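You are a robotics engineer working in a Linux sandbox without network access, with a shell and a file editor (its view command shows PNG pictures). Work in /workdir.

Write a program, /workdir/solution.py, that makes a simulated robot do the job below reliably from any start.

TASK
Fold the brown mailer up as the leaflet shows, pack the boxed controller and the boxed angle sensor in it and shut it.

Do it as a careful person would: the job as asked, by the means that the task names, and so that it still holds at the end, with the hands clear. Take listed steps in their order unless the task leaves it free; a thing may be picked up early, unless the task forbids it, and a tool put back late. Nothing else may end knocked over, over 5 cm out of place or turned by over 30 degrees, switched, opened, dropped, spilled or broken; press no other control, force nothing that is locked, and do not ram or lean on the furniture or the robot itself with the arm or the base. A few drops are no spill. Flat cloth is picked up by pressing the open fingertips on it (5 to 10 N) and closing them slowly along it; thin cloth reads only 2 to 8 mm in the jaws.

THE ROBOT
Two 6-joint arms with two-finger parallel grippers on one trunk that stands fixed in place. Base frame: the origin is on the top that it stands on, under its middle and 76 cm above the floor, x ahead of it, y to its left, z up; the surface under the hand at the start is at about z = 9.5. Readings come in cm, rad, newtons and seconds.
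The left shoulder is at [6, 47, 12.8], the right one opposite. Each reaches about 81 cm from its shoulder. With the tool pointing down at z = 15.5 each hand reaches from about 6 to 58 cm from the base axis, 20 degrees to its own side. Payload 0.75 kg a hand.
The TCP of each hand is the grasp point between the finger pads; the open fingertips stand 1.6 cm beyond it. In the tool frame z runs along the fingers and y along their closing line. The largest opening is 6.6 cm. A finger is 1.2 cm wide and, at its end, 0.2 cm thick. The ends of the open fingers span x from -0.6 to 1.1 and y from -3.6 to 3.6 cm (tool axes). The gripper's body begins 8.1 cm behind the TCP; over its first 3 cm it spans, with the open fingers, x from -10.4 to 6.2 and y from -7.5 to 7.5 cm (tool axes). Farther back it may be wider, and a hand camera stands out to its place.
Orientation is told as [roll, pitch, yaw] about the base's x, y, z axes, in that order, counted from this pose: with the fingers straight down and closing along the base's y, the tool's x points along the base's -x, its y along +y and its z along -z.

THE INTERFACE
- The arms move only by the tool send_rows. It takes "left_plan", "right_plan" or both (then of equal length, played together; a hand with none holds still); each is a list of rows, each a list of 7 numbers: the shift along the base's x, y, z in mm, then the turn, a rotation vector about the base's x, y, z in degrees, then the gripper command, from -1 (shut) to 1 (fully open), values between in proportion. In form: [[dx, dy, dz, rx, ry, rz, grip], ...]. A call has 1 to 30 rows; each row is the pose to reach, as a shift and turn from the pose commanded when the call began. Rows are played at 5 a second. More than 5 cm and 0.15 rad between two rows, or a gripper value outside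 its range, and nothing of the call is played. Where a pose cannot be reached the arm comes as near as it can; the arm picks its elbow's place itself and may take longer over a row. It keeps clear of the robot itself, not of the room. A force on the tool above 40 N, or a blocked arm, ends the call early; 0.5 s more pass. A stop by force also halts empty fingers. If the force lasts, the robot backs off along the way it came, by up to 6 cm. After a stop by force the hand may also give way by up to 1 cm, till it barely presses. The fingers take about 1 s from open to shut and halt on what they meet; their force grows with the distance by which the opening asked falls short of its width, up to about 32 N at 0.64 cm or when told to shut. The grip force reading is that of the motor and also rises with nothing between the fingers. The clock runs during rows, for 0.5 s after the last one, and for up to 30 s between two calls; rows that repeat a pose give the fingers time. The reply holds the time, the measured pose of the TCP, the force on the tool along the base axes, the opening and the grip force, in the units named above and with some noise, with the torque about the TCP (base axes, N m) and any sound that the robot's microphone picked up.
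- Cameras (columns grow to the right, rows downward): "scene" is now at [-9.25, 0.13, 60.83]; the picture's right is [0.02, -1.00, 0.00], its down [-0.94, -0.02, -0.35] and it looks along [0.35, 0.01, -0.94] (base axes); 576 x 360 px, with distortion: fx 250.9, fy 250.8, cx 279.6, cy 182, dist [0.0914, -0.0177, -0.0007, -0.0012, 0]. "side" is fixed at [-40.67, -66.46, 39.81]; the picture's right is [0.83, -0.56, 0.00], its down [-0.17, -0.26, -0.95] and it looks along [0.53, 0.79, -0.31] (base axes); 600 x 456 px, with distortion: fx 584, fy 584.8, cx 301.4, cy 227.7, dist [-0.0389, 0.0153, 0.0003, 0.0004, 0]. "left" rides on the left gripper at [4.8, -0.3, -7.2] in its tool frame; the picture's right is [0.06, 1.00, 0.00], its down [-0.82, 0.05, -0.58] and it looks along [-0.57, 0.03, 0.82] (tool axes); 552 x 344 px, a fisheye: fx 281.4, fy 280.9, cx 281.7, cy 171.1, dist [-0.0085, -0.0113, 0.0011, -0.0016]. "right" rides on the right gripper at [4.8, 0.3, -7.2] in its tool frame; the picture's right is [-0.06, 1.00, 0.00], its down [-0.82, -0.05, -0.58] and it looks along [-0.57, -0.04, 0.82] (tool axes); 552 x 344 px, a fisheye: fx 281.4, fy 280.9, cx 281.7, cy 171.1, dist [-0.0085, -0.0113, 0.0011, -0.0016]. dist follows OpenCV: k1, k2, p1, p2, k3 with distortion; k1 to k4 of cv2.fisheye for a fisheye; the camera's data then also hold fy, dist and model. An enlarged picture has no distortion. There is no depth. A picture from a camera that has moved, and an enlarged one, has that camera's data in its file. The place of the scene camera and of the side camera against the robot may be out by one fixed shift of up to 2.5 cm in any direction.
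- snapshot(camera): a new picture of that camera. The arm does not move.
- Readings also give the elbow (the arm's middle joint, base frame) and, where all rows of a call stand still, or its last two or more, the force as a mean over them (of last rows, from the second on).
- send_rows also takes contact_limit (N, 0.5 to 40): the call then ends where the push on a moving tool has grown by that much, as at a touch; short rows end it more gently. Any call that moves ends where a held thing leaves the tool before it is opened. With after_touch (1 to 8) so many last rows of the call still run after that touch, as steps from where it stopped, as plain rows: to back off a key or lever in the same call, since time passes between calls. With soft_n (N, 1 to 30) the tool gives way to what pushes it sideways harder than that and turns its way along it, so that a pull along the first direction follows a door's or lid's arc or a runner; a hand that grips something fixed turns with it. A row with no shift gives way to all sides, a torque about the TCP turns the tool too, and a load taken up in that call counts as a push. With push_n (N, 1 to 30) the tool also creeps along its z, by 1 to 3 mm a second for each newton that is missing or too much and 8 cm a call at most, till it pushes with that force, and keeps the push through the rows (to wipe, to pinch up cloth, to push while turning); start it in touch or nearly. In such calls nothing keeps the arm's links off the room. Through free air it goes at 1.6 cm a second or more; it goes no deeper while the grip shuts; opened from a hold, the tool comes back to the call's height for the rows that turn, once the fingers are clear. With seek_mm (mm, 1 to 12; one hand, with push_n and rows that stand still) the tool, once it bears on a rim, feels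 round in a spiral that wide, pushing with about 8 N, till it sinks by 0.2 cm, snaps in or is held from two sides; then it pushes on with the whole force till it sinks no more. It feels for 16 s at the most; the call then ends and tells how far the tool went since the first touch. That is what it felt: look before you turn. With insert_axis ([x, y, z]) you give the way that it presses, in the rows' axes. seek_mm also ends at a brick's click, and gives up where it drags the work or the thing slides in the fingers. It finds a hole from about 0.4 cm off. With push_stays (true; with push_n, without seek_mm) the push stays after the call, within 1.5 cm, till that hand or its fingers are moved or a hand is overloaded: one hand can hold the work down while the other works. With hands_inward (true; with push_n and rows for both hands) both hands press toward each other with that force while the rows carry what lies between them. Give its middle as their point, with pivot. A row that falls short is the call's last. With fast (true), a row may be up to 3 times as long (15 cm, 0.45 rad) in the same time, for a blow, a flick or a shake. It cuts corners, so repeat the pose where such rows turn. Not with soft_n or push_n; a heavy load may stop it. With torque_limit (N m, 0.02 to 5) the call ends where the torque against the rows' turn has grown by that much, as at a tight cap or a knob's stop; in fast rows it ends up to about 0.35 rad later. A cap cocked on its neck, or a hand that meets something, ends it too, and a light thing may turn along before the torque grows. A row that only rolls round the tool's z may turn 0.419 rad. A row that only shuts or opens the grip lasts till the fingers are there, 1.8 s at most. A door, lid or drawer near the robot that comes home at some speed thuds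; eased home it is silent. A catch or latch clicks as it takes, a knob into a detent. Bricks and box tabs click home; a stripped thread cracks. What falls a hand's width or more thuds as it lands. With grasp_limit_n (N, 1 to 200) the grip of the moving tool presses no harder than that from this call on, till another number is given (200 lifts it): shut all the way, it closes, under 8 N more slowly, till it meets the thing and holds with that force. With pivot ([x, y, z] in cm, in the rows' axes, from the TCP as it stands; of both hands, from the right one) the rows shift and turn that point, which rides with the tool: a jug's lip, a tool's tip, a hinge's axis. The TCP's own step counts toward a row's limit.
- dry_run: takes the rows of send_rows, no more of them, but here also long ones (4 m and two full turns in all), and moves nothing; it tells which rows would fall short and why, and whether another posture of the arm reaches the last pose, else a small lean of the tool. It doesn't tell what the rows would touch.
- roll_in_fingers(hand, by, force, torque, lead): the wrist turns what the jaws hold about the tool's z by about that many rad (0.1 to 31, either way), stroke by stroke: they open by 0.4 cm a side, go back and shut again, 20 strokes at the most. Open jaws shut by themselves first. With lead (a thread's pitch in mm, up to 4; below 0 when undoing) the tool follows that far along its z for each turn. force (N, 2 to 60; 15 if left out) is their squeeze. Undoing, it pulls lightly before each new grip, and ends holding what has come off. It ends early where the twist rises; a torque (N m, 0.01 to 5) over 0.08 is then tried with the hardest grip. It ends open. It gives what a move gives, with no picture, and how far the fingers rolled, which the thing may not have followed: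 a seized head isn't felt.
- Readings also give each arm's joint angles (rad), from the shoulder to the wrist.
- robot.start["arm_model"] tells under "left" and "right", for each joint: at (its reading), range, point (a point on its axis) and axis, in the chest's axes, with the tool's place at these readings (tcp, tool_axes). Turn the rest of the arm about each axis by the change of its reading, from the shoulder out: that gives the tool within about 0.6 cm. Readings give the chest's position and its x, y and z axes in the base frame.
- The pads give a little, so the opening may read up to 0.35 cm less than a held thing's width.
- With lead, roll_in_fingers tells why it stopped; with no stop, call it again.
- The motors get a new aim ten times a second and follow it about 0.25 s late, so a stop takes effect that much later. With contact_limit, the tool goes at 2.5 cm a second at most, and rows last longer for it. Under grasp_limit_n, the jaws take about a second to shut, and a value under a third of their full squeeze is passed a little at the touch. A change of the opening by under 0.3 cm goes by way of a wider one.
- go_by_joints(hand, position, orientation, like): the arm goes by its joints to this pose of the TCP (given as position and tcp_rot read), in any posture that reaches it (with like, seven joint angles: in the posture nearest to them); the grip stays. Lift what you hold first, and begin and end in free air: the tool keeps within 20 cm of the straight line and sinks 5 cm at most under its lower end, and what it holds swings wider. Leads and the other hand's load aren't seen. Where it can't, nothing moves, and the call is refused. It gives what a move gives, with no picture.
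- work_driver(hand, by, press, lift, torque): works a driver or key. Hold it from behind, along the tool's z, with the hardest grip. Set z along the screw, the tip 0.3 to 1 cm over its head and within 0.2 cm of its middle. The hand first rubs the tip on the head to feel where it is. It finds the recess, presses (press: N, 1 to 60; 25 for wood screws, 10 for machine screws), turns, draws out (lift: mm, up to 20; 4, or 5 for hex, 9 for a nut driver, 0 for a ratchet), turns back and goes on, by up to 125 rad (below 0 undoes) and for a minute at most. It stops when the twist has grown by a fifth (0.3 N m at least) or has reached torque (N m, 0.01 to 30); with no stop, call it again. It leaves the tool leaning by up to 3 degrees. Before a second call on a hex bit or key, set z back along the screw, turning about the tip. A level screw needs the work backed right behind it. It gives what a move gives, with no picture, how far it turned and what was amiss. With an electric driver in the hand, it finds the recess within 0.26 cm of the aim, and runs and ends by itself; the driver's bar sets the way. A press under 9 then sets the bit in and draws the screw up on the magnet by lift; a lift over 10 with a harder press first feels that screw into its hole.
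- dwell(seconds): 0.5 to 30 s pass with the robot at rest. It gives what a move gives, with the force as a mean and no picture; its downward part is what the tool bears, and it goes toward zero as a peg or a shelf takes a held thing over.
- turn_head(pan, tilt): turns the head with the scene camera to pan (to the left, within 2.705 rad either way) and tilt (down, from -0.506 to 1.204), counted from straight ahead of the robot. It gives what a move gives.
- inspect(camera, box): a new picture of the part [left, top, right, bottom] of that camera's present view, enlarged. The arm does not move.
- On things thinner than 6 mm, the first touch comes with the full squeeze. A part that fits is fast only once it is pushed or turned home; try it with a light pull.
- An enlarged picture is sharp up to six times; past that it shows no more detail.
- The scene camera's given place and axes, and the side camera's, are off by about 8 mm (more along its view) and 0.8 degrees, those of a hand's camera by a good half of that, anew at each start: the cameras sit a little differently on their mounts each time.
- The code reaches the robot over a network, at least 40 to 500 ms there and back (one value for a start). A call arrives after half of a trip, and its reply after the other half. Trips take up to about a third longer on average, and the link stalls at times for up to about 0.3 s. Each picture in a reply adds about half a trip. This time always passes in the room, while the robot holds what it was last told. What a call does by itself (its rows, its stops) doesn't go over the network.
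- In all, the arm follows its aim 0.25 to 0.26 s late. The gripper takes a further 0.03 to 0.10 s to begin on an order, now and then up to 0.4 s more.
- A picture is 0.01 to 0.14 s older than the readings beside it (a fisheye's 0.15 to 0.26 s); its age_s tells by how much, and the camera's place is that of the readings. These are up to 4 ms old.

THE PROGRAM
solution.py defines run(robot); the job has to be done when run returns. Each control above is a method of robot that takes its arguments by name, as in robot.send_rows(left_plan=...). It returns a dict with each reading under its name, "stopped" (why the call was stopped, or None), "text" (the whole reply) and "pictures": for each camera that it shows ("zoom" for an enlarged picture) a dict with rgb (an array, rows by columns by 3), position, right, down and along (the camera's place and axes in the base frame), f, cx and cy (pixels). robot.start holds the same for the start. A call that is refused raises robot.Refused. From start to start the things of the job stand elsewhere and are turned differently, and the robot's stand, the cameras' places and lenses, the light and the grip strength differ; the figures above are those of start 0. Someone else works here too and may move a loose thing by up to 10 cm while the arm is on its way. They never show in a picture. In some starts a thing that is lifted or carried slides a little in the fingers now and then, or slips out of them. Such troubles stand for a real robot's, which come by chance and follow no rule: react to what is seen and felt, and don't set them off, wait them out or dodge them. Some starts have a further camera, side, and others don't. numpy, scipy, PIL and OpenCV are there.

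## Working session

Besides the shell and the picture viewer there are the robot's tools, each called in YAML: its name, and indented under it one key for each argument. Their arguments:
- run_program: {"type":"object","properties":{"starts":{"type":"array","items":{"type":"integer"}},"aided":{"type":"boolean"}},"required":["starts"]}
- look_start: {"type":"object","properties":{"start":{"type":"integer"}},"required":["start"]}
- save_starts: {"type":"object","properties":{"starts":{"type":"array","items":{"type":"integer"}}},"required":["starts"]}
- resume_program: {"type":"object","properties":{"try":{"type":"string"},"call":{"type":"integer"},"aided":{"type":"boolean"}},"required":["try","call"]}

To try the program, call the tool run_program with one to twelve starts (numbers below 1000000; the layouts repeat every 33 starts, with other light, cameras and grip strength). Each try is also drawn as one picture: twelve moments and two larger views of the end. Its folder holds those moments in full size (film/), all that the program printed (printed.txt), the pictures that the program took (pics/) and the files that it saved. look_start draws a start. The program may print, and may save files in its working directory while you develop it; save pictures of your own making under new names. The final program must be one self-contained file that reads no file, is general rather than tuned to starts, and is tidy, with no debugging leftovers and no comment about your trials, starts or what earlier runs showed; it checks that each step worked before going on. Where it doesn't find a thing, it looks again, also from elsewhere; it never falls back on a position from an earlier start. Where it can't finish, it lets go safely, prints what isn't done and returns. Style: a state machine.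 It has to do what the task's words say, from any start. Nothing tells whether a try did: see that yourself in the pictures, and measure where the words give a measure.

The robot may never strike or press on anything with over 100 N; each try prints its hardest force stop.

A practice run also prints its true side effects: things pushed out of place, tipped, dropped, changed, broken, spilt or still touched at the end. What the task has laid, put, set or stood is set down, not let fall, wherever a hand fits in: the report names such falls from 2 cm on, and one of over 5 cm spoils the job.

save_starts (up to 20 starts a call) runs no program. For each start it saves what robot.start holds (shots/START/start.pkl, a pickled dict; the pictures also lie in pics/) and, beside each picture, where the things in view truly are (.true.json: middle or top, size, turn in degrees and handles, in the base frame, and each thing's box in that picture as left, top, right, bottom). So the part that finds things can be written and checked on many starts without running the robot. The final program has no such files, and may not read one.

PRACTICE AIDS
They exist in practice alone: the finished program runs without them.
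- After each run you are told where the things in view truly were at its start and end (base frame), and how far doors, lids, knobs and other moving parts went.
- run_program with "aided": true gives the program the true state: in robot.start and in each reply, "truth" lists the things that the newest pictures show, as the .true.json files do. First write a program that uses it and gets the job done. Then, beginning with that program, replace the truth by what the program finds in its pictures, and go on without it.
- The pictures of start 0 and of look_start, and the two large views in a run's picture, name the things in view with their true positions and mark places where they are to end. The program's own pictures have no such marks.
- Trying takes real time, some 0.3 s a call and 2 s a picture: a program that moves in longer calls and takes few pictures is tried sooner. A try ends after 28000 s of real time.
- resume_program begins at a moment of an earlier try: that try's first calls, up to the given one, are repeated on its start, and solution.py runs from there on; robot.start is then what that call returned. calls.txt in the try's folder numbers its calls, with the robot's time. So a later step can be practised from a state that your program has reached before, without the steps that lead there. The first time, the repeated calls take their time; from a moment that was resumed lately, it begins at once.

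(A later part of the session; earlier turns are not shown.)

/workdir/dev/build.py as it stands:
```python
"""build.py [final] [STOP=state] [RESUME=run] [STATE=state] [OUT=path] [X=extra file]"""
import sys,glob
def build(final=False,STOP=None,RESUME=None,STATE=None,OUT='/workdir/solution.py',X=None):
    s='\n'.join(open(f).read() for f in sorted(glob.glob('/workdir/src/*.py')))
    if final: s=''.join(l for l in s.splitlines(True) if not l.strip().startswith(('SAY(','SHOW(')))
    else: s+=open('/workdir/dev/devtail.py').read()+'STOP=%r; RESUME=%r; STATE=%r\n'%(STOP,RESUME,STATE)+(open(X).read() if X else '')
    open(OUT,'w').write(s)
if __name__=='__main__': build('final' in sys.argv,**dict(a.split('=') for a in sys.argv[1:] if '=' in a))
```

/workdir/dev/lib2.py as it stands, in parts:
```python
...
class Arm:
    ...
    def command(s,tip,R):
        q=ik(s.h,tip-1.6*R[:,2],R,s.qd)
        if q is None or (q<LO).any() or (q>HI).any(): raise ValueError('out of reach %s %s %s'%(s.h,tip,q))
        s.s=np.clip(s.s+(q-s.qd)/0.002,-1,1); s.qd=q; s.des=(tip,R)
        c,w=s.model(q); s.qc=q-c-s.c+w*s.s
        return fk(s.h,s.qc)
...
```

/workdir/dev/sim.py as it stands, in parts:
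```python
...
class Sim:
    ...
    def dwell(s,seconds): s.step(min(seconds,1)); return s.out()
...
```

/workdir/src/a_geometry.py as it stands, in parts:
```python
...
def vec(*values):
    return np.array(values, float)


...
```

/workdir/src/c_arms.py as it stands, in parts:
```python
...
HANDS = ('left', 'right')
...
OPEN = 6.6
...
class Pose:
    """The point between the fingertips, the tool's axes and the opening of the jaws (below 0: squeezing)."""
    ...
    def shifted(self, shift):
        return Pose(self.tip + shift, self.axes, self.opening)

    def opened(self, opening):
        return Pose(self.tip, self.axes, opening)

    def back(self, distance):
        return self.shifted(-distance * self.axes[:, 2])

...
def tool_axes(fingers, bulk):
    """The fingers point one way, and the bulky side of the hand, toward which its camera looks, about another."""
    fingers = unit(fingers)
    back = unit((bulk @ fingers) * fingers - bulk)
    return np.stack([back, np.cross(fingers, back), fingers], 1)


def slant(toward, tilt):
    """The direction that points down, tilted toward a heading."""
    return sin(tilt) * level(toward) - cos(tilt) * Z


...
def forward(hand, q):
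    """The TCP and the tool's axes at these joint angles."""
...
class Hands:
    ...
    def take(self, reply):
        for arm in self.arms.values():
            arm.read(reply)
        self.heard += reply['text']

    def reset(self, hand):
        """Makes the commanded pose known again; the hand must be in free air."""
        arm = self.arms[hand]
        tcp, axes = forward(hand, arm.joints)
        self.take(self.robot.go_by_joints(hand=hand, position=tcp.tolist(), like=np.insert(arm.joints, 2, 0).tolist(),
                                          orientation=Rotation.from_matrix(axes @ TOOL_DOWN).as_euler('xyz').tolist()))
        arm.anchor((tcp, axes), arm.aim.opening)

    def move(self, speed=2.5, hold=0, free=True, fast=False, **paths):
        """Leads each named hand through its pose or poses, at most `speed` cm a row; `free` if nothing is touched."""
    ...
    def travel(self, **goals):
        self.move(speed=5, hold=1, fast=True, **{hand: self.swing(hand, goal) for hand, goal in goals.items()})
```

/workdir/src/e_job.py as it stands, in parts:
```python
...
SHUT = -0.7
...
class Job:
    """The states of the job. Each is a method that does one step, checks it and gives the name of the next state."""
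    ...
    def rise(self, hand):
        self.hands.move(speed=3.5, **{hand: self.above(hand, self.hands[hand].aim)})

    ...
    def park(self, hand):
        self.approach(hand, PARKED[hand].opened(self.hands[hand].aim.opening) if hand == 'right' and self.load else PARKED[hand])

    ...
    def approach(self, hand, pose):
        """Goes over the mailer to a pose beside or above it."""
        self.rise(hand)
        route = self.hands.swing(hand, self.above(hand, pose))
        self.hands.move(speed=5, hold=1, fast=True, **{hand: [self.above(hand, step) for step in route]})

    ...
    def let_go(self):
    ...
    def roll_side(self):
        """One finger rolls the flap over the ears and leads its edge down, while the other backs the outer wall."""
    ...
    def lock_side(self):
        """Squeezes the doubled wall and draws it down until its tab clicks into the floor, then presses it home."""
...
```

```bash
cd /workdir && grep -v 'PEEK boxed' runs/074_start23/log.txt | cut -c1-230
```

```text
755 #0 TEXT ['2.82 times; it has an f, cx and cy of its own']
755 #363 resumed 758.4 exp
758 #363 STATE exp
761 #366   look 196 0.97 at [13.32 14.38  0.1 ] yaw 167.2 err [ 0.22 -0.12  0.  ] 0.2 tilt 0 FW 86/87 BW 87 TF 47/45 LFE 90 LBE 90 LOW 90 LWT 90/94 LIW 90 LLWi 95/91 RFE 90/89 RBE 90 ROW 89/90 RWT 90/95 RIW 90/84 RLWi 95/92
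775 #372   backed l tip [13.48 15.06 13.21] err [0.02 0.05 0.11] rot [-0.15  0.15  0.05] F [ 1.2 -2.5  2. ] w 3.68
775 #372   backed r tip [12.14  9.32  5.08] err [-0.02  0.06 -0.01] rot [ 0.   -0.07 -0.01] F [-1.  -3.   0.6] w 0.02
781 #373   entered l tip [13.77 16.12  7.87] err [-0.   -0.25  0.29] rot [-0.88  0.03  0.35] F [-1.4 -2.2  1.6] w 4.62
781 #373   entered r tip [12.13  9.5   5.17] err [-0.02  0.23  0.08] rot [ 0.23 -0.08 -0.03] F [-0.6 -2.7  1.2] w 0.02
781 #375   PEEK entered ([13.2, 15.0, 0.1], 168.0, 0) TF 128 L 63 RLWi 92 LLWi 91 LWT 93 RWT 94 FW 87 LFE 89 LIW 86 BW 91 LBE 89 RBE 89
781 #375 None
787 #379   shut l tip [14.31 18.77  6.2 ] err [-0.04 -0.31  0.18] rot [-0.43  0.13 -0.12] F [-2.1 -0.9 14.2] w 6.59
787 #380   PEEK pressed ([13.4, 16.0, 0.1], 168.0, 0) TF 88 L 91 RLWi 92 LLWi 91 LWT 93 RWT 94 FW 84 RFE 89 LFE 89 LIW 86 BW 91 LOW 90
788 #381   shut l tip [14.31 18.75  6.17] err [ 0.01 -0.46  0.45] rot [-0.86  0.05 -0.12] F [-1.5  1.1 17.6] w 6.54
788 #382   PEEK pressed ([13.4, 16.0, 0.1], 168.0, 0) TF 88 L 92 RLWi 92 LLWi 91 LWT 93 RWT 94 FW 84 RFE 89 LFE 89 LIW 86 BW 91 LOW 90
790 #384   PEEK up0.7 ([13.4, 16.1, 0.1], 168.0, 0) TF 88 L 91 RLWi 92 LLWi 91 LWT 93 RWT 94 FW 84 RFE 89 LFE 89 LIW 86 BW 91 LOW 90
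792 #386   PEEK up3 ([13.4, 16.1, 0.1], 168.0, 0) TF 88 L 91 RLWi 92 LLWi 91 LWT 93 RWT 94 FW 84 RFE 89 LFE 89 LIW 86 BW 91 LOW 90
803 #388   PEEK later ([13.4, 16.1, 0.1], 168.0, 0) TF 88 L 91 RLWi 92 LLWi 91 LWT 93 RWT 94 FW 84 RFE 89 LFE 89 LIW 86 BW 91 LOW 90
805 #389   shut l tip [14.38 19.    6.23] err [ 0.03 -0.08  0.21] rot [-0.11 -0.23  0.05] F [-0.9  2.4 12.5] w 6.58
805 #390   PEEK pressed ([13.4, 16.0, 0.1], 168.0, 0) TF 87 L 92 RLWi 92 LLWi 91 LWT 93 RWT 94 FW 84 RFE 89 LFE 89 LIW 86 BW 91 LOW 90
807 #391   shut l tip [14.35 18.84  6.17] err [ 0.04 -0.37  0.45] rot [-0.81 -0.24  0.11] F [-0.7 -0.9 17.4] w 6.59
807 #392   PEEK pressed ([13.4, 16.0, 0.1], 168.0, 0) TF 86 L 93 RLWi 92 LLWi 91 LWT 93 RWT 94 FW 84 RFE 89 LFE 89 LIW 87 BW 89 LOW 90
809 #394   PEEK up0.7 ([13.4, 16.1, 0.1], 168.0, 0) TF 86 L 93 RLWi 92 LLWi 91 LWT 93 RWT 94 FW 84 RFE 89 LFE 89 LIW 87 BW 90 LOW 90
810 #396   PEEK up3 ([13.4, 16.1, 0.1], 168.0, 0) TF 86 L 93 RLWi 92 LLWi 91 LWT 93 RWT 94 FW 84 RFE 89 LFE 89 LIW 87 BW 90 LOW 90
821 #398   PEEK later ([13.4, 16.1, 0.1], 168.0, 0) TF 86 L 93 RLWi 92 LLWi 91 LWT 93 RWT 94 FW 84 RFE 89 LFE 89 LIW 87 BW 90 LOW 90
824 #399   shut l tip [14.42 19.06  6.18] err [ 0.08 -0.02  0.16] rot [-0.52 -0.26 -0.23] F [-0.1  1.9 13.3] w 6.54
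824 #400   PEEK pressed ([13.4, 16.1, 0.1], 168.0, 0) TF 86 L 94 RLWi 92 LLWi 91 LWT 93 RWT 94 FW 84 RFE 89 LFE 89 LIW 87 BW 89 LOW 90
825 #401   shut l tip [14.42 18.92  6.17] err [ 0.11 -0.29  0.45] rot [-0.82 -0.25 -0.23] F [-0.6  1.9 17. ] w 6.6
825 #402   PEEK pressed ([13.4, 16.1, 0.1], 168.0, 0) TF 84 L 95 RLWi 92 LLWi 91 LWT 93 RWT 94 FW 84 RFE 89 LFE 89 LIW 87 BW 88 LOW 90
827 #404   PEEK up0.7 ([13.4, 16.1, 0.1], 168.0, 0) TF 87 L 91 RLWi 92 LLWi 91 LWT 93 RWT 94 FW 84 RFE 89 LFE 89 LIW 87 BW 88 LOW 90
829 #406   PEEK up3 ([13.4, 16.1, 0.1], 168.0, 0) TF 87 L 91 RLWi 92 LLWi 91 LWT 93 RWT 94 FW 84 RFE 89 LFE 89 LIW 87 BW 88 LOW 90
840 #408   PEEK later ([13.4, 16.1, 0.1], 168.0, 0) TF 87 L 91 RLWi 92 LLWi 91 LWT 93 RWT 94 FW 84 RFE 89 LFE 89 LIW 87 BW 88 LOW 90
840 #408 END done cpu 75
```

```bash
cd /workdir && for r in runs/07[13]_start*; do echo -n "$r: "; awk '/STATE press_lid/{f=1} f' $r/log.txt | grep -E 'shut l|look' | sed -E 's/.*shut l tip \[ *[0-9.]+ +[0-9.]+ +([0-9.]+) *\] err \[.* ([-0-9.]+) *\] rot.*F \[.* ([-0-9.]+) *\] w.*/z\1,F\3/; s/.*look.* (L [0-9\/]+).*(LLWi [0-9\/]+).*(RLWi [0-9\/]+)/\1 \2 \3;/' | tr '\n' ' ' | cut -c1-260; echo; done; sed -n 1,200p runs/071_start9/log.txt | awk '/STATE lean_lid/{f=1} f' | cut -c1-220 | head -30
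```

```text
runs/071_start0: z6.27,F3.5 L 92/90 LLWi 95/94 RLWi 95/94; 

runs/071_start10: z6.25,F16.7 L 92/91 LLWi 95/93 RLWi 95; 

runs/071_start12: z6.22,F3.5 L 92/91 LLWi 95/94 RLWi 94; L 92/91 LLWi 95/94 RLWi 94; 

runs/071_start13: z6.39,F9.2 z6.36,F18.1 z6.33,F22.5 z6.29,F28.2 L 92/92 LLWi 95/94 RLWi 95; 

runs/071_start14: z6.25,F4. L 92/91 LLWi 95/93 RLWi 95/92; L 90/91 LLWi 95/93 RLWi 95/92; 

runs/071_start15: z6.34,F17.7 z6.3,F20.4 z6.28,F26.5 z6.24,F29.8 L 92/92 LLWi 95/92 RLWi 95; L 92/92 LLWi 95/92 RLWi 95; L 90/92 LLWi 95/92 RLWi 95; 

runs/071_start16: z6.61,F3.9 z6.24,F3.1 L 92/90 LLWi 95/94 RLWi 94; 

runs/071_start17: 
runs/071_start19: z6.2,F3.6 L 92/90 LLWi 95/91 RLWi 94/93; L 90/90 LLWi 95/91 RLWi 94/93; 

runs/071_start26: z6.21,F3.1 L 92/91 LLWi 95/92 RLWi 95/93; 

runs/071_start7: z6.21,F8.3 L 89/91 LLWi 95/94 RLWi 95; L 89/91 LLWi 95/94 RLWi 95; 

runs/071_start9: z6.54,F3.6 z6.26,F3.3 L 92/80 LLWi 95/93 RLWi 95/92; L 83/80 LLWi 95/93 RLWi 95/92; L 83/80 LLWi 95/93 RLWi 95; z6.08,F6. L 92/91 LLWi 95/93 RLWi 95/92; 

runs/073_start10: z6.46,F3.5 z6.21,F7.8 L 92/91 LLWi 95/92 RLWi 96; L 90/91 LLWi 95/92 RLWi 96; 

runs/073_start17: z6.2,F3.1 L 90/91 LLWi 95/92 RLWi 95; L 95/91 LLWi 95/92 RLWi 95; 

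runs/073_start18: z6.2,F9.6 L 92/91 LLWi 95/91 RLWi 94/92; 

runs/073_start20: z6.26,F4.8 L 92/91 LLWi 95/94 RLWi 95; L 92/91 LLWi 95/94 RLWi 95; 

runs/073_start21: z6.14,F8. L 92/91 LLWi 95/93 RLWi 95; 

runs/073_start22: z6.39,F4. z6.17,F9.4 L 92/91 LLWi 95/94 RLWi 95; 

runs/073_start23: z6.5,F4. z6.2,F7.4 L 92/79 LLWi 95/93 RLWi 95; L 82/79 LLWi 95/93 RLWi 95; L 78/79 LLWi 95/93 RLWi 95/94; z6.14,F9.1 L 92/83 LLWi 95/93 RLWi 95; L 86/83 LLWi 95/93 RLWi 95; L 86/83 LLWi 95/93 RLWi 95; z6.15,F12.2 L 92/88 LLWi 95/93 RLWi 95; L 90/88 LLWi 95/93 

runs/073_start24: z6.6,F3.8 z6.25,F4. L 92/91 LLWi 95/93 RLWi 94; L 88/91 LLWi 95/93 RLWi 94; 

runs/073_start25: z6.52,F3.4 z6.23,F3.6 L 92/88 LLWi 95/93 RLWi 94; 

runs/073_start27: z6.16,F11.6 L 92/90 LLWi 95/92 RLWi 95; 

runs/073_start28: z6.2,F3.5 L 92/91 LLWi 95/94 RLWi 95; L 91/91 LLWi 95/94 RLWi 95; L 92/91 LLWi 95/94 RLWi 95; 

runs/073_start9: z6.18,F5.1 L 92/91 LLWi 95/92 RLWi 95; 

864 #407 STATE lean_lid
868 #410   look 185 0.98 at [13.62 14.19  0.1 ] yaw 166.7 err [ 0.52 -0.11  0.  ] -1.3 tilt 0 FW 86/86 BW 84 TF 45/44 LFE 91 LBE 91 LOW 90 LWT 90/88 LIW 90 LLWi 95/93 RFE 90/89 RBE 90 ROW 90/90 RWT 90/88 RIW 90/91 RLWi 9
882 #416   backed l tip [13.7  14.48 13.35] err [-0.01 -0.05  0.27] rot [-0.29 -0.32  0.31] F [ 2.4 -3.   2.3] w 3.78
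882 #416   backed r tip [12.25  8.93  5.19] err [-0.11  0.07  0.13] rot [ 0.58  0.1  -0.15] F [-0.4 -4.   0. ] w 0.0
887 #417 TEXT ['stopped in row 21 (left hand): the held thing left the tool; the commanded pose is now the measured one']
888 #418   entered l tip [14.14 15.93  7.95] err [ 0.04 -0.25  0.36] rot [-0.99  0.07  0.41] F [-0.3 -1.1  1.8] w 4.28
```

```bash
cd /workdir && for r in runs/07[13]_start*; do echo -n "$r: "; awk '/STATE/{s=$4} /held thing left/ && /TEXT/{match($0,/row [0-9]+ \([a-z]+/); printf "%s:%s; ", s, substr($0,RSTART,RLENGTH)}' $r/log.txt; echo; done; diff <(sed -n '/def play/,/def swing/p' runs/071_start9/solution.py) <(sed -n '/def play/,/def swing/p' runs/073_start23/solution.py); grep -n "stops so far\|commanded pose" -r runs/0[0-6]*/printed.txt 2>/dev/null | cut -c1-220 | head -8
```

```text
runs/071_start0: roll_side:row 7 (left; roll_side:row 7 (left; 
runs/071_start10: roll_side:row 7 (left; roll_side:row 7 (left; 
runs/071_start12: roll_side:row 7 (left; roll_side:row 7 (left; 
runs/071_start13: roll_side:row 7 (left; roll_side:row 7 (left; 
runs/071_start14: roll_side:row 7 (left; roll_side:row 7 (left; 
runs/071_start15: roll_side:row 7 (left; roll_side:row 7 (left; 
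runs/071_start16: roll_side:row 7 (left; roll_side:row 7 (left; lean_lid:row 21 (left; 
runs/071_start17: 
runs/071_start19: roll_side:row 7 (left; roll_side:row 7 (left; 
runs/071_start26: 
runs/071_start7: roll_side:row 7 (left; roll_side:row 7 (left; 
runs/071_start9: roll_side:row 7 (left; lean_lid:row 21 (left; 
runs/073_start10: roll_side:row 7 (left; roll_side:row 7 (left; lean_lid:row 21 (left; 
runs/073_start17: roll_side:row 7 (left; roll_side:row 7 (left; 
runs/073_start18: roll_side:row 7 (left; roll_side:row 7 (left; 
runs/073_start20: roll_side:row 7 (left; roll_side:row 7 (left; 
runs/073_start21: roll_side:row 7 (left; roll_side:row 7 (left; pick:row 6 (right; 
runs/073_start22: roll_side:row 7 (left; roll_side:row 7 (left; 
runs/073_start23: roll_side:row 7 (left; roll_side:row 7 (left; pick:row 6 (right; lean_lid:row 21 (left; 
runs/073_start24: roll_side:row 7 (left; roll_side:row 7 (left; lean_lid:row 21 (left; lean_lid:row 1 (left; 
runs/073_start25: roll_side:row 7 (left; roll_side:row 7 (left; lean_lid:row 21 (left; 
runs/073_start27: roll_side:row 7 (left; roll_side:row 7 (left; 
runs/073_start28: roll_side:row 7 (left; roll_side:row 7 (left; place:row 1 (right; 
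runs/073_start9: roll_side:row 7 (left; roll_side:row 1 (left; roll_side:row 7 (left; 
runs/005_start21/printed.txt:14:STOP stopped in row 10 (left hand): the force on the tool changed by as much as was asked; the commanded pose now lies on the row's line, as far along as the tool got
runs/005_start21/printed.txt:15: l t16.9 tip [14.07 20.03  0.39] err [ 0. -0.  0.] rot [0. 0. 0.] F [0.0, -0.6, 1.5] w 0.0 stopped in row 10 (left hand): the force on the tool changed by as much as was asked; the command
runs/005_start21/printed.txt:16: r t16.9 tip [ 17.98 -24.98  22.22] err [-0.02  0.02  0.22] rot [-0.29 -0.   -0.  ] F [0.4, 1.9, 0.6] w 6.6 stopped in row 10 (left hand): the force on the tool changed by as much as was a
runs/005_start21/printed.txt:38:stopped in row 10 (left hand): the force on the tool changed by as much as was asked; the commanded pose now lies on the row's line, as far along as the tool got
runs/007_start6/printed.txt:3:TEXT ['stops so far: 1, the hardest at 49 N']
runs/007_start6/printed.txt:7:TEXT ['stops so far: 1, the hardest at 49 N']
runs/007_start6/printed.txt:10:TEXT ['stops so far: 1, the hardest at 49 N']
runs/007_start6/printed.txt:14:TEXT ['stops so far: 1, the hardest at 49 N']
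```

```bash
cd /workdir && grep -n 'STATE roll_side' runs/073_start22/log.txt; cat > xp/stop2.py <<'EOF'
def exp(self):
    H = self.hands; r = self.robot
    def probe(tag):
        o = []
        for h in HANDS:
            rep = r.dry_run(**{h + '_plan': [[0, 0, 1500, 0, 0, 0, -1]]})
            o.append((h, re.findall(r'short by ([\d.]+) cm', rep['text']), 'cmd-meas', H[h].command[0] - forward(h, H[h].joints)[0]))
        SAY('PROBE', tag, o)
    play = H.play
    def spy(rows, free, fast):
        if spy.on: probe('before')
        try: n = play(rows, free, fast)
        except Failed as e: SAY('failed', e); probe('after fail %s' % list(rows)); raise
        if n < 30: probe('after stop %s' % list(rows))
        return n
    spy.on = False
    H.play = spy
    pinch = self.pinch
    def p2(*a): spy.on = True; return pinch(*a)
    self.pinch = p2
    self.roll_side()
    spy.on = False
    self.hands.move(speed=1, free=False, left=[H['left'].aim.opened(3), H['left'].aim.opened(3).back(6)]); self.rise('left'); self.let_go(); self.park('right')
    for both in (False, True):
        self.hands.travel(right=Pose(vec(14, -3, 14), tool_axes(slant(90, 20), Y), OPEN))
        self.hands.move(right=H['right'].aim.shifted(3 * Z))
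        p = Pose(vec(12, 31, 1), tool_axes(-Z, -Y), SHUT)
        self.approach('left', p); self.hands.move(left=p)
        spy.on = True
        try: self.hands.move(speed=0.4, free=False, left=p.shifted(-4 * Z), **({'right': H['right'].aim} if both else {}))
        except Failed: pass
        spy.on = False
        self.hands.move(left=p.shifted(5 * Z)); H.reset('right'); H.reset('left')
    return 'done'
Job.exp = exp
EOF
c=$(grep -m1 'STATE roll_side' runs/073_start22/log.txt | grep -oE '#[0-9]+' | tr -d '#'); echo $c; python3 dev/build.py RESUME=073_start22@$c STATE=exp X=xp/stop2.py
```

```text
55:295 #136 STATE roll_side
85:426 #204 STATE roll_side
136
```

resume_program:
  try: "073_start22"
  call: 136
  aided: true

```text
start 22: the program crashed; ended at 345 s after 46 calls; force stops 2, the hardest at 64 N; side effects: none; picture: runs/075_start22/film.png
truly, at the start (base frame, cm): brown mailer middle [10.0, 15.5, 0.1], turned -84.0 degrees; boxed controller middle [12.8, -26.4, 1.4], turned -146.0 degrees; brown mailer inside top [10.4, 15.5, 0.3], turned -84.0 degrees; boxed angle sensor middle [7.9, -19.2, 1.4], turned -146.0 degrees; red crocodile clip middle [40.9, -7.8, 20.3], turned -85.0 degrees; red battery lead middle [34.3, -5.0, 12.0]; red motor switch middle [28.8, -21.0, 11.8], turned to 12.0 degrees (shut -12.0, open 12.0); black switch box middle [28.8, -21.0, 10.5], turned -90.0 degrees; lead battery middle [44.3, -8.1, 14.9], turned -85.0 degrees; mailer leaflet middle [48.0, 31.5, 13.3], turned -85.0 degrees; brown mailer tuck flap middle [33.2, 17.9, 0.1], turned to -0.0 degrees (shut 90.0, open 0.0); black battery lead middle [40.1, -22.7, 13.5]; brown mailer lid middle [25.8, 17.1, 0.1], turned to -0.0 degrees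 (shut 90.0, open 0.0); brown mailer right lid wing middle [26.7, 7.7, 0.1], turned to 0.0 degrees (shut 90.0, open 0.0); grey usb cable middle [49.0, -1.1, 4.1]; loose-ended white wire middle [40.4, -27.4, 12.0]
truly, at the end (base frame, cm): brown mailer middle [16.0, 6.8, 5.4], turned 42.0 degrees; boxed controller middle [12.8, -26.4, 1.4], turned -146.0 degrees; brown mailer inside top [15.9, 7.0, 5.0], turned 42.0 degrees; boxed angle sensor middle [7.9, -19.2, 1.4], turned -146.0 degrees; brown mailer right lid wing middle [15.6, 22.0, 1.2], turned to 0.0 degrees (shut 90.0, open 0.0); brown mailer left front ear middle [8.2, 3.5, 8.3], turned to 89.4 degrees (shut 90.0, open 0.0); brown mailer tuck flap middle [3.7, 20.9, 2.2], turned to 27.6 degrees (shut 90.0, open 0.0); brown mailer front wall middle [14.1, 8.5, 10.8], turned to 85.7 degrees (shut 90.0, open 0.0); brown mailer left outer wall middle [7.8, 3.7, 5.3], turned to 89.5 degrees (shut 90.0, open 0.0); brown mailer left inner wall middle [8.2, 4.4, 5.4], turned to 103.7 degrees (shut 90.0, open 0.0); brown mailer lid middle [8.5, 15.6, 0.7], turned to 1.6 degrees (shut 90.0, open 0.0); brown mailer right front ear middle [21.7, 15.1, 11.4], turned to -1.1 degrees (shut 90.0, open 0.0); brown mailer right back ear middle [21.3, 16.3, 0.6], turned to -14.5 degrees (shut 90.0, open 0.0); brown mailer left wall top middle [5.9, 6.2, 5.7], turned to 72.0 degrees (shut 90.0, open 0.0); brown mailer left back ear middle [7.9, 4.3, 2.3], turned to 89.4 degrees (shut 90.0, open 0.0); brown mailer right wall top middle [26.9, 16.7, 6.2], turned to 0.0 degrees (shut 90.0, open 0.0)
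truly, parts that move: red motor switch turns from -12 (shut) to 12 (open) degrees: 12 at the start, 12 to 12 on the way, 12 at the end; brown mailer tuck flap turns from 90 (shut) to 0 (open) degrees: -0 at the start, -0 to 28.7 on the way, 27.6 at the end; brown mailer lid turns from 90 (shut) to 0 (open) degrees: -0 at the start, -1.7 to 9.2 on the way, 1.6 at the end; brown mailer right lid wing turns from 90 (shut) to 0 (open) degrees: 0 at the start, 0 to 0 on the way, 0 at the end; brown mailer left lid wing turns from 90 (shut) to 0 (open) degrees: 0 at the start, 0 to 1.4 on the way, 1.2 at the end; brown mailer back wall turns from 90 (shut) to 0 (open) degrees: -0 at the start, -0.1 to 158.3 on the way, 83.3 at the end; brown mailer right back ear turns from 90 (shut) to 0 (open) degrees: 0 at the start, -52.2 to 0 on the way, -14.5 at the end; brown mailer left back ear turns from 90 (shut) to 0 (open) degrees: 0 at the start, -52.2 to 158.9 on the way, 89.4 at the end
Traceback (most recent call last):
  File "solution.py", line 1888, in run
    P(open('state.pkl', 'wb')).dump(S); tap.f.close()
    ~~~~~~~~~~~~~~~~~~~~~~~~~~~~~~~^^^
AttributeError: Can't get local object 'exp.<locals>.p2'
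```

```bash
cd /workdir && cut -c1-260 runs/075_start22/log.txt
```

```text
290 #136 resumed 294.8 exp
295 #136 STATE exp
308 #144 PROBE before [('left', ['117.0'], 'cmd-meas', array([0.23, 0.04, 0.  ])), ('right', ['143.8'], 'cmd-meas', array([-0.2 ,  0.05, -0.09]))]
311 #145 TEXT ['stopped in row 7 (left hand): the held thing left the tool; the commanded pose is now the measured one']
311 #147 PROBE after stop ['left'] [('left', ['117.7'], 'cmd-meas', array([0., 0., 0.])), ('right', ['144.1'], 'cmd-meas', array([0., 0., 0.]))]
311 #149 PROBE before [('left', ['117.7'], 'cmd-meas', array([0., 0., 0.])), ('right', ['144.1'], 'cmd-meas', array([0., 0., 0.]))]
332 #163 PROBE before [('left', ['111.4'], 'cmd-meas', array([-0.06,  0.33, -0.42])), ('right', ['129.5'], 'cmd-meas', array([-0.05, -0.2 ,  0.33]))]
334 #164 TEXT ['stopped in row 6 (left hand): the force on the tool passed its limit at 51 N (the readings are from after the stop); the commanded pose is now the measured one']
334 #164 failed the move was stopped: stopped in row 6 (left hand): the force on the tool passed its limit at 51 N (the readings are from after the stop); the commanded pose is now the measured one
334 #166 PROBE after fail ['left'] [('left', ['110.1'], 'cmd-meas', array([0., 0., 0.])), ('right', ['129.1'], 'cmd-meas', array([0., 0., 0.]))]
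345 #176 PROBE before [('left', ['111.4'], 'cmd-meas', array([ 0.05,  0.07, -0.12])), ('right', ['127.8'], 'cmd-meas', array([-0.18,  0.16,  1.9 ]))]
347 #177 TEXT ['stopped in row 6 (left hand): the force on the tool passed its limit at 64 N (the readings are from after the stop); the commanded pose is now the measured one']
347 #177 failed the move was stopped: stopped in row 6 (left hand): the force on the tool passed its limit at 64 N (the readings are from after the stop); the commanded pose is now the measured one
347 #179 PROBE after fail ['left', 'right'] [('left', ['110.6'], 'cmd-meas', array([0., 0., 0.])), ('right', ['127.4'], 'cmd-meas', array([0., 0., 0.]))]
350 #182 END done cpu 62
```

```bash
cd /workdir && cat > xp/stop2.py <<'EOF'
def exp(self):
    H = self.hands; r = self.robot
    def probe(tag):
        o = []
        for h in ('right',):
            rep = r.dry_run(**{h + '_plan': [[0, 0, 1500, 0, 0, 0, -1]]})
            o.append((h, re.findall(r'short by ([\d.]+) cm', rep['text']), 'meas', forward(h, H[h].joints)[0], 'mycmd', H[h].command[0]))
        SAY('PROBE', tag, o)
    def up():
        H.travel(right=Pose(vec(14, -10, 14), tool_axes(slant(90, 20), Y), OPEN)); H.move(hold=2, right=H['right'].aim.shifted(3 * Z))
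    play = H.play
    def spy(rows, free, fast):
        if spy.on: probe('before')
        try: n = play(rows, free, fast)
        except Failed as e: probe('after fail %s' % list(rows)); H.take(r.dwell(seconds=1)); probe('dwelt'); raise
        if n < 30: probe('after stop %s' % list(rows)); H.take(r.dwell(seconds=1)); probe('dwelt'); spy.on = False
        return n
    spy.on = False
    H.play = spy
    def p2(*a):
        if a == (5.2, 1.4): up(); spy.on = True
        return Job.pinch(self, *a)
    self.pinch = p2
    self.roll_side(); del self.pinch
    spy.on = False
    self.lock_side(); H.reset('right')
    for both in (False, True):
        up()
        p = Pose(vec(18, 27, 1), tool_axes(-Z, -Y), SHUT)
        self.approach('left', p); self.hands.move(left=p)
        spy.on = True
        try: self.hands.move(speed=0.25, free=False, left=p.shifted(-4 * Z), **({'right': H['right'].aim} if both else {}))
        except Failed: pass
        spy.on = False
        self.hands.move(left=p.shifted(5 * Z)); H.reset('right'); H.reset('left')
    return 'done'
Job.exp = exp
EOF
python3 dev/build.py RESUME=073_start22@204 STATE=exp X=xp/stop2.py
```

```text
(no output)
```

resume_program:
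  try: "073_start22"
  call: 204
  aided: true

```text
start 22: the program ran to its end; ended at 941 s after 255 calls; force stops 1, the hardest at 47 N; side effects: none; picture: runs/076_start22/film.png
truly, at the start (base frame, cm): brown mailer middle [10.0, 15.5, 0.1], turned -84.0 degrees; boxed controller middle [12.8, -26.4, 1.4], turned -146.0 degrees; brown mailer inside top [10.4, 15.5, 0.3], turned -84.0 degrees; boxed angle sensor middle [7.9, -19.2, 1.4], turned -146.0 degrees; red crocodile clip middle [40.9, -7.8, 20.3], turned -85.0 degrees; red battery lead middle [34.3, -5.0, 12.0]; red motor switch middle [28.8, -21.0, 11.8], turned to 12.0 degrees (shut -12.0, open 12.0); black switch box middle [28.8, -21.0, 10.5], turned -90.0 degrees; lead battery middle [44.3, -8.1, 14.9], turned -85.0 degrees; mailer leaflet middle [48.0, 31.5, 13.3], turned -85.0 degrees; brown mailer tuck flap middle [33.2, 17.9, 0.1], turned to -0.0 degrees (shut 90.0, open 0.0); black battery lead middle [40.1, -22.7, 13.5]; brown mailer lid middle [25.8, 17.1, 0.1], turned to -0.0 degrees (shut 90.0, open 0.0); brown mailer right lid wing middle [26.7, 7.7, 0.1], turned to 0.0 degrees (shut 90.0, open 0.0); grey usb cable middle [49.0, -1.1, 4.1]; loose-ended white wire middle [40.4, -27.4, 12.0]
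truly, at the end (base frame, cm): brown mailer middle [12.5, 5.9, 0.1], turned 155.0 degrees; boxed controller middle [12.8, -26.4, 1.4], turned -146.0 degrees; boxed angle sensor middle [7.9, -19.2, 1.4], turned -146.0 degrees; red motor switch middle [28.8, -21.0, 11.8], turned to 12.0 degrees (shut -12.0, open 12.0); black switch box middle [28.8, -21.0, 10.5], turned -90.0 degrees; brown mailer left lid wing middle [19.1, -2.3, 11.1], turned to 0.9 degrees (shut 90.0, open 0.0); brown mailer tuck flap middle [10.6, 1.8, 18.6], turned to -0.2 degrees (shut 90.0, open 0.0); brown mailer lid middle [10.5, 1.7, 11.1], turned to -0.1 degrees (shut 90.0, open 0.0); grey spares tray middle [10.4, -22.9, 0.5], turned -146.0 degrees; red battery lead middle [34.3, -5.0, 12.0]; brown mailer left wall top middle [19.7, 2.5, 6.4], turned to 91.7 degrees (shut 90.0, open 0.0); red supply lead middle [30.0, -35.0, 10.1]; brown mailer left back ear middle [18.5, 0.1, 3.0], turned to 89.4 degrees (shut 90.0, open 0.0); brown mailer back wall middle [10.4, 1.6, 3.3], turned to 91.2 degrees (shut 90.0, open 0.0); black battery lead middle [40.1, -22.7, 13.5]; red crocodile clip middle [40.9, -7.8, 20.3], turned -85.0 degrees
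truly, parts that move: red motor switch turns from -12 (shut) to 12 (open) degrees: 12 at the start, 12 to 12 on the way, 12 at the end; brown mailer tuck flap turns from 90 (shut) to 0 (open) degrees: -0 at the start, -0.2 to 0.7 on the way, -0.2 at the end; brown mailer lid turns from 90 (shut) to 0 (open) degrees: -0 at the start, -0.2 to 0.5 on the way, -0.1 at the end; brown mailer right lid wing turns from 90 (shut) to 0 (open) degrees: 0 at the start, -9.5 to 1.4 on the way, -1.3 at the end; brown mailer right front ear turns from 90 (shut) to 0 (open) degrees: -1.2 at the start, -1.2 to 147.4 on the way, 78.4 at the end; brown mailer front wall turns from 90 (shut) to 0 (open) degrees: 80.4 at the start, 80.3 to 88.4 on the way, 85.4 at the end; brown mailer left inner wall turns from 90 (shut) to 0 (open) degrees: 1.3 at the start, 1.3 to 99.9 on the way, 87.6 at the end; brown mailer right outer wall turns from 90 (shut) to 0 (open) degrees: 0.5 at the start, -10.9 to 5 on the way, 0.1 at the end
exp: the right wall is not doubled
fold_ear: the mailer is not where it should be
raise_side: the right outer wall stays at -1 degrees
fold_ear: the mailer is not to be made out in the pictures
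raise_side: the right outer wall stays at -2 degrees
fold_ear: the move was stopped: stopped in row 5 (left hand): the force on the tool passed its limit at 47 N (the readings are from after the stop); the commanded pose is now the measured one
Not done: fold the side walls, pack both boxed parts, fold the wings and the tuck flap, shut the lid
```

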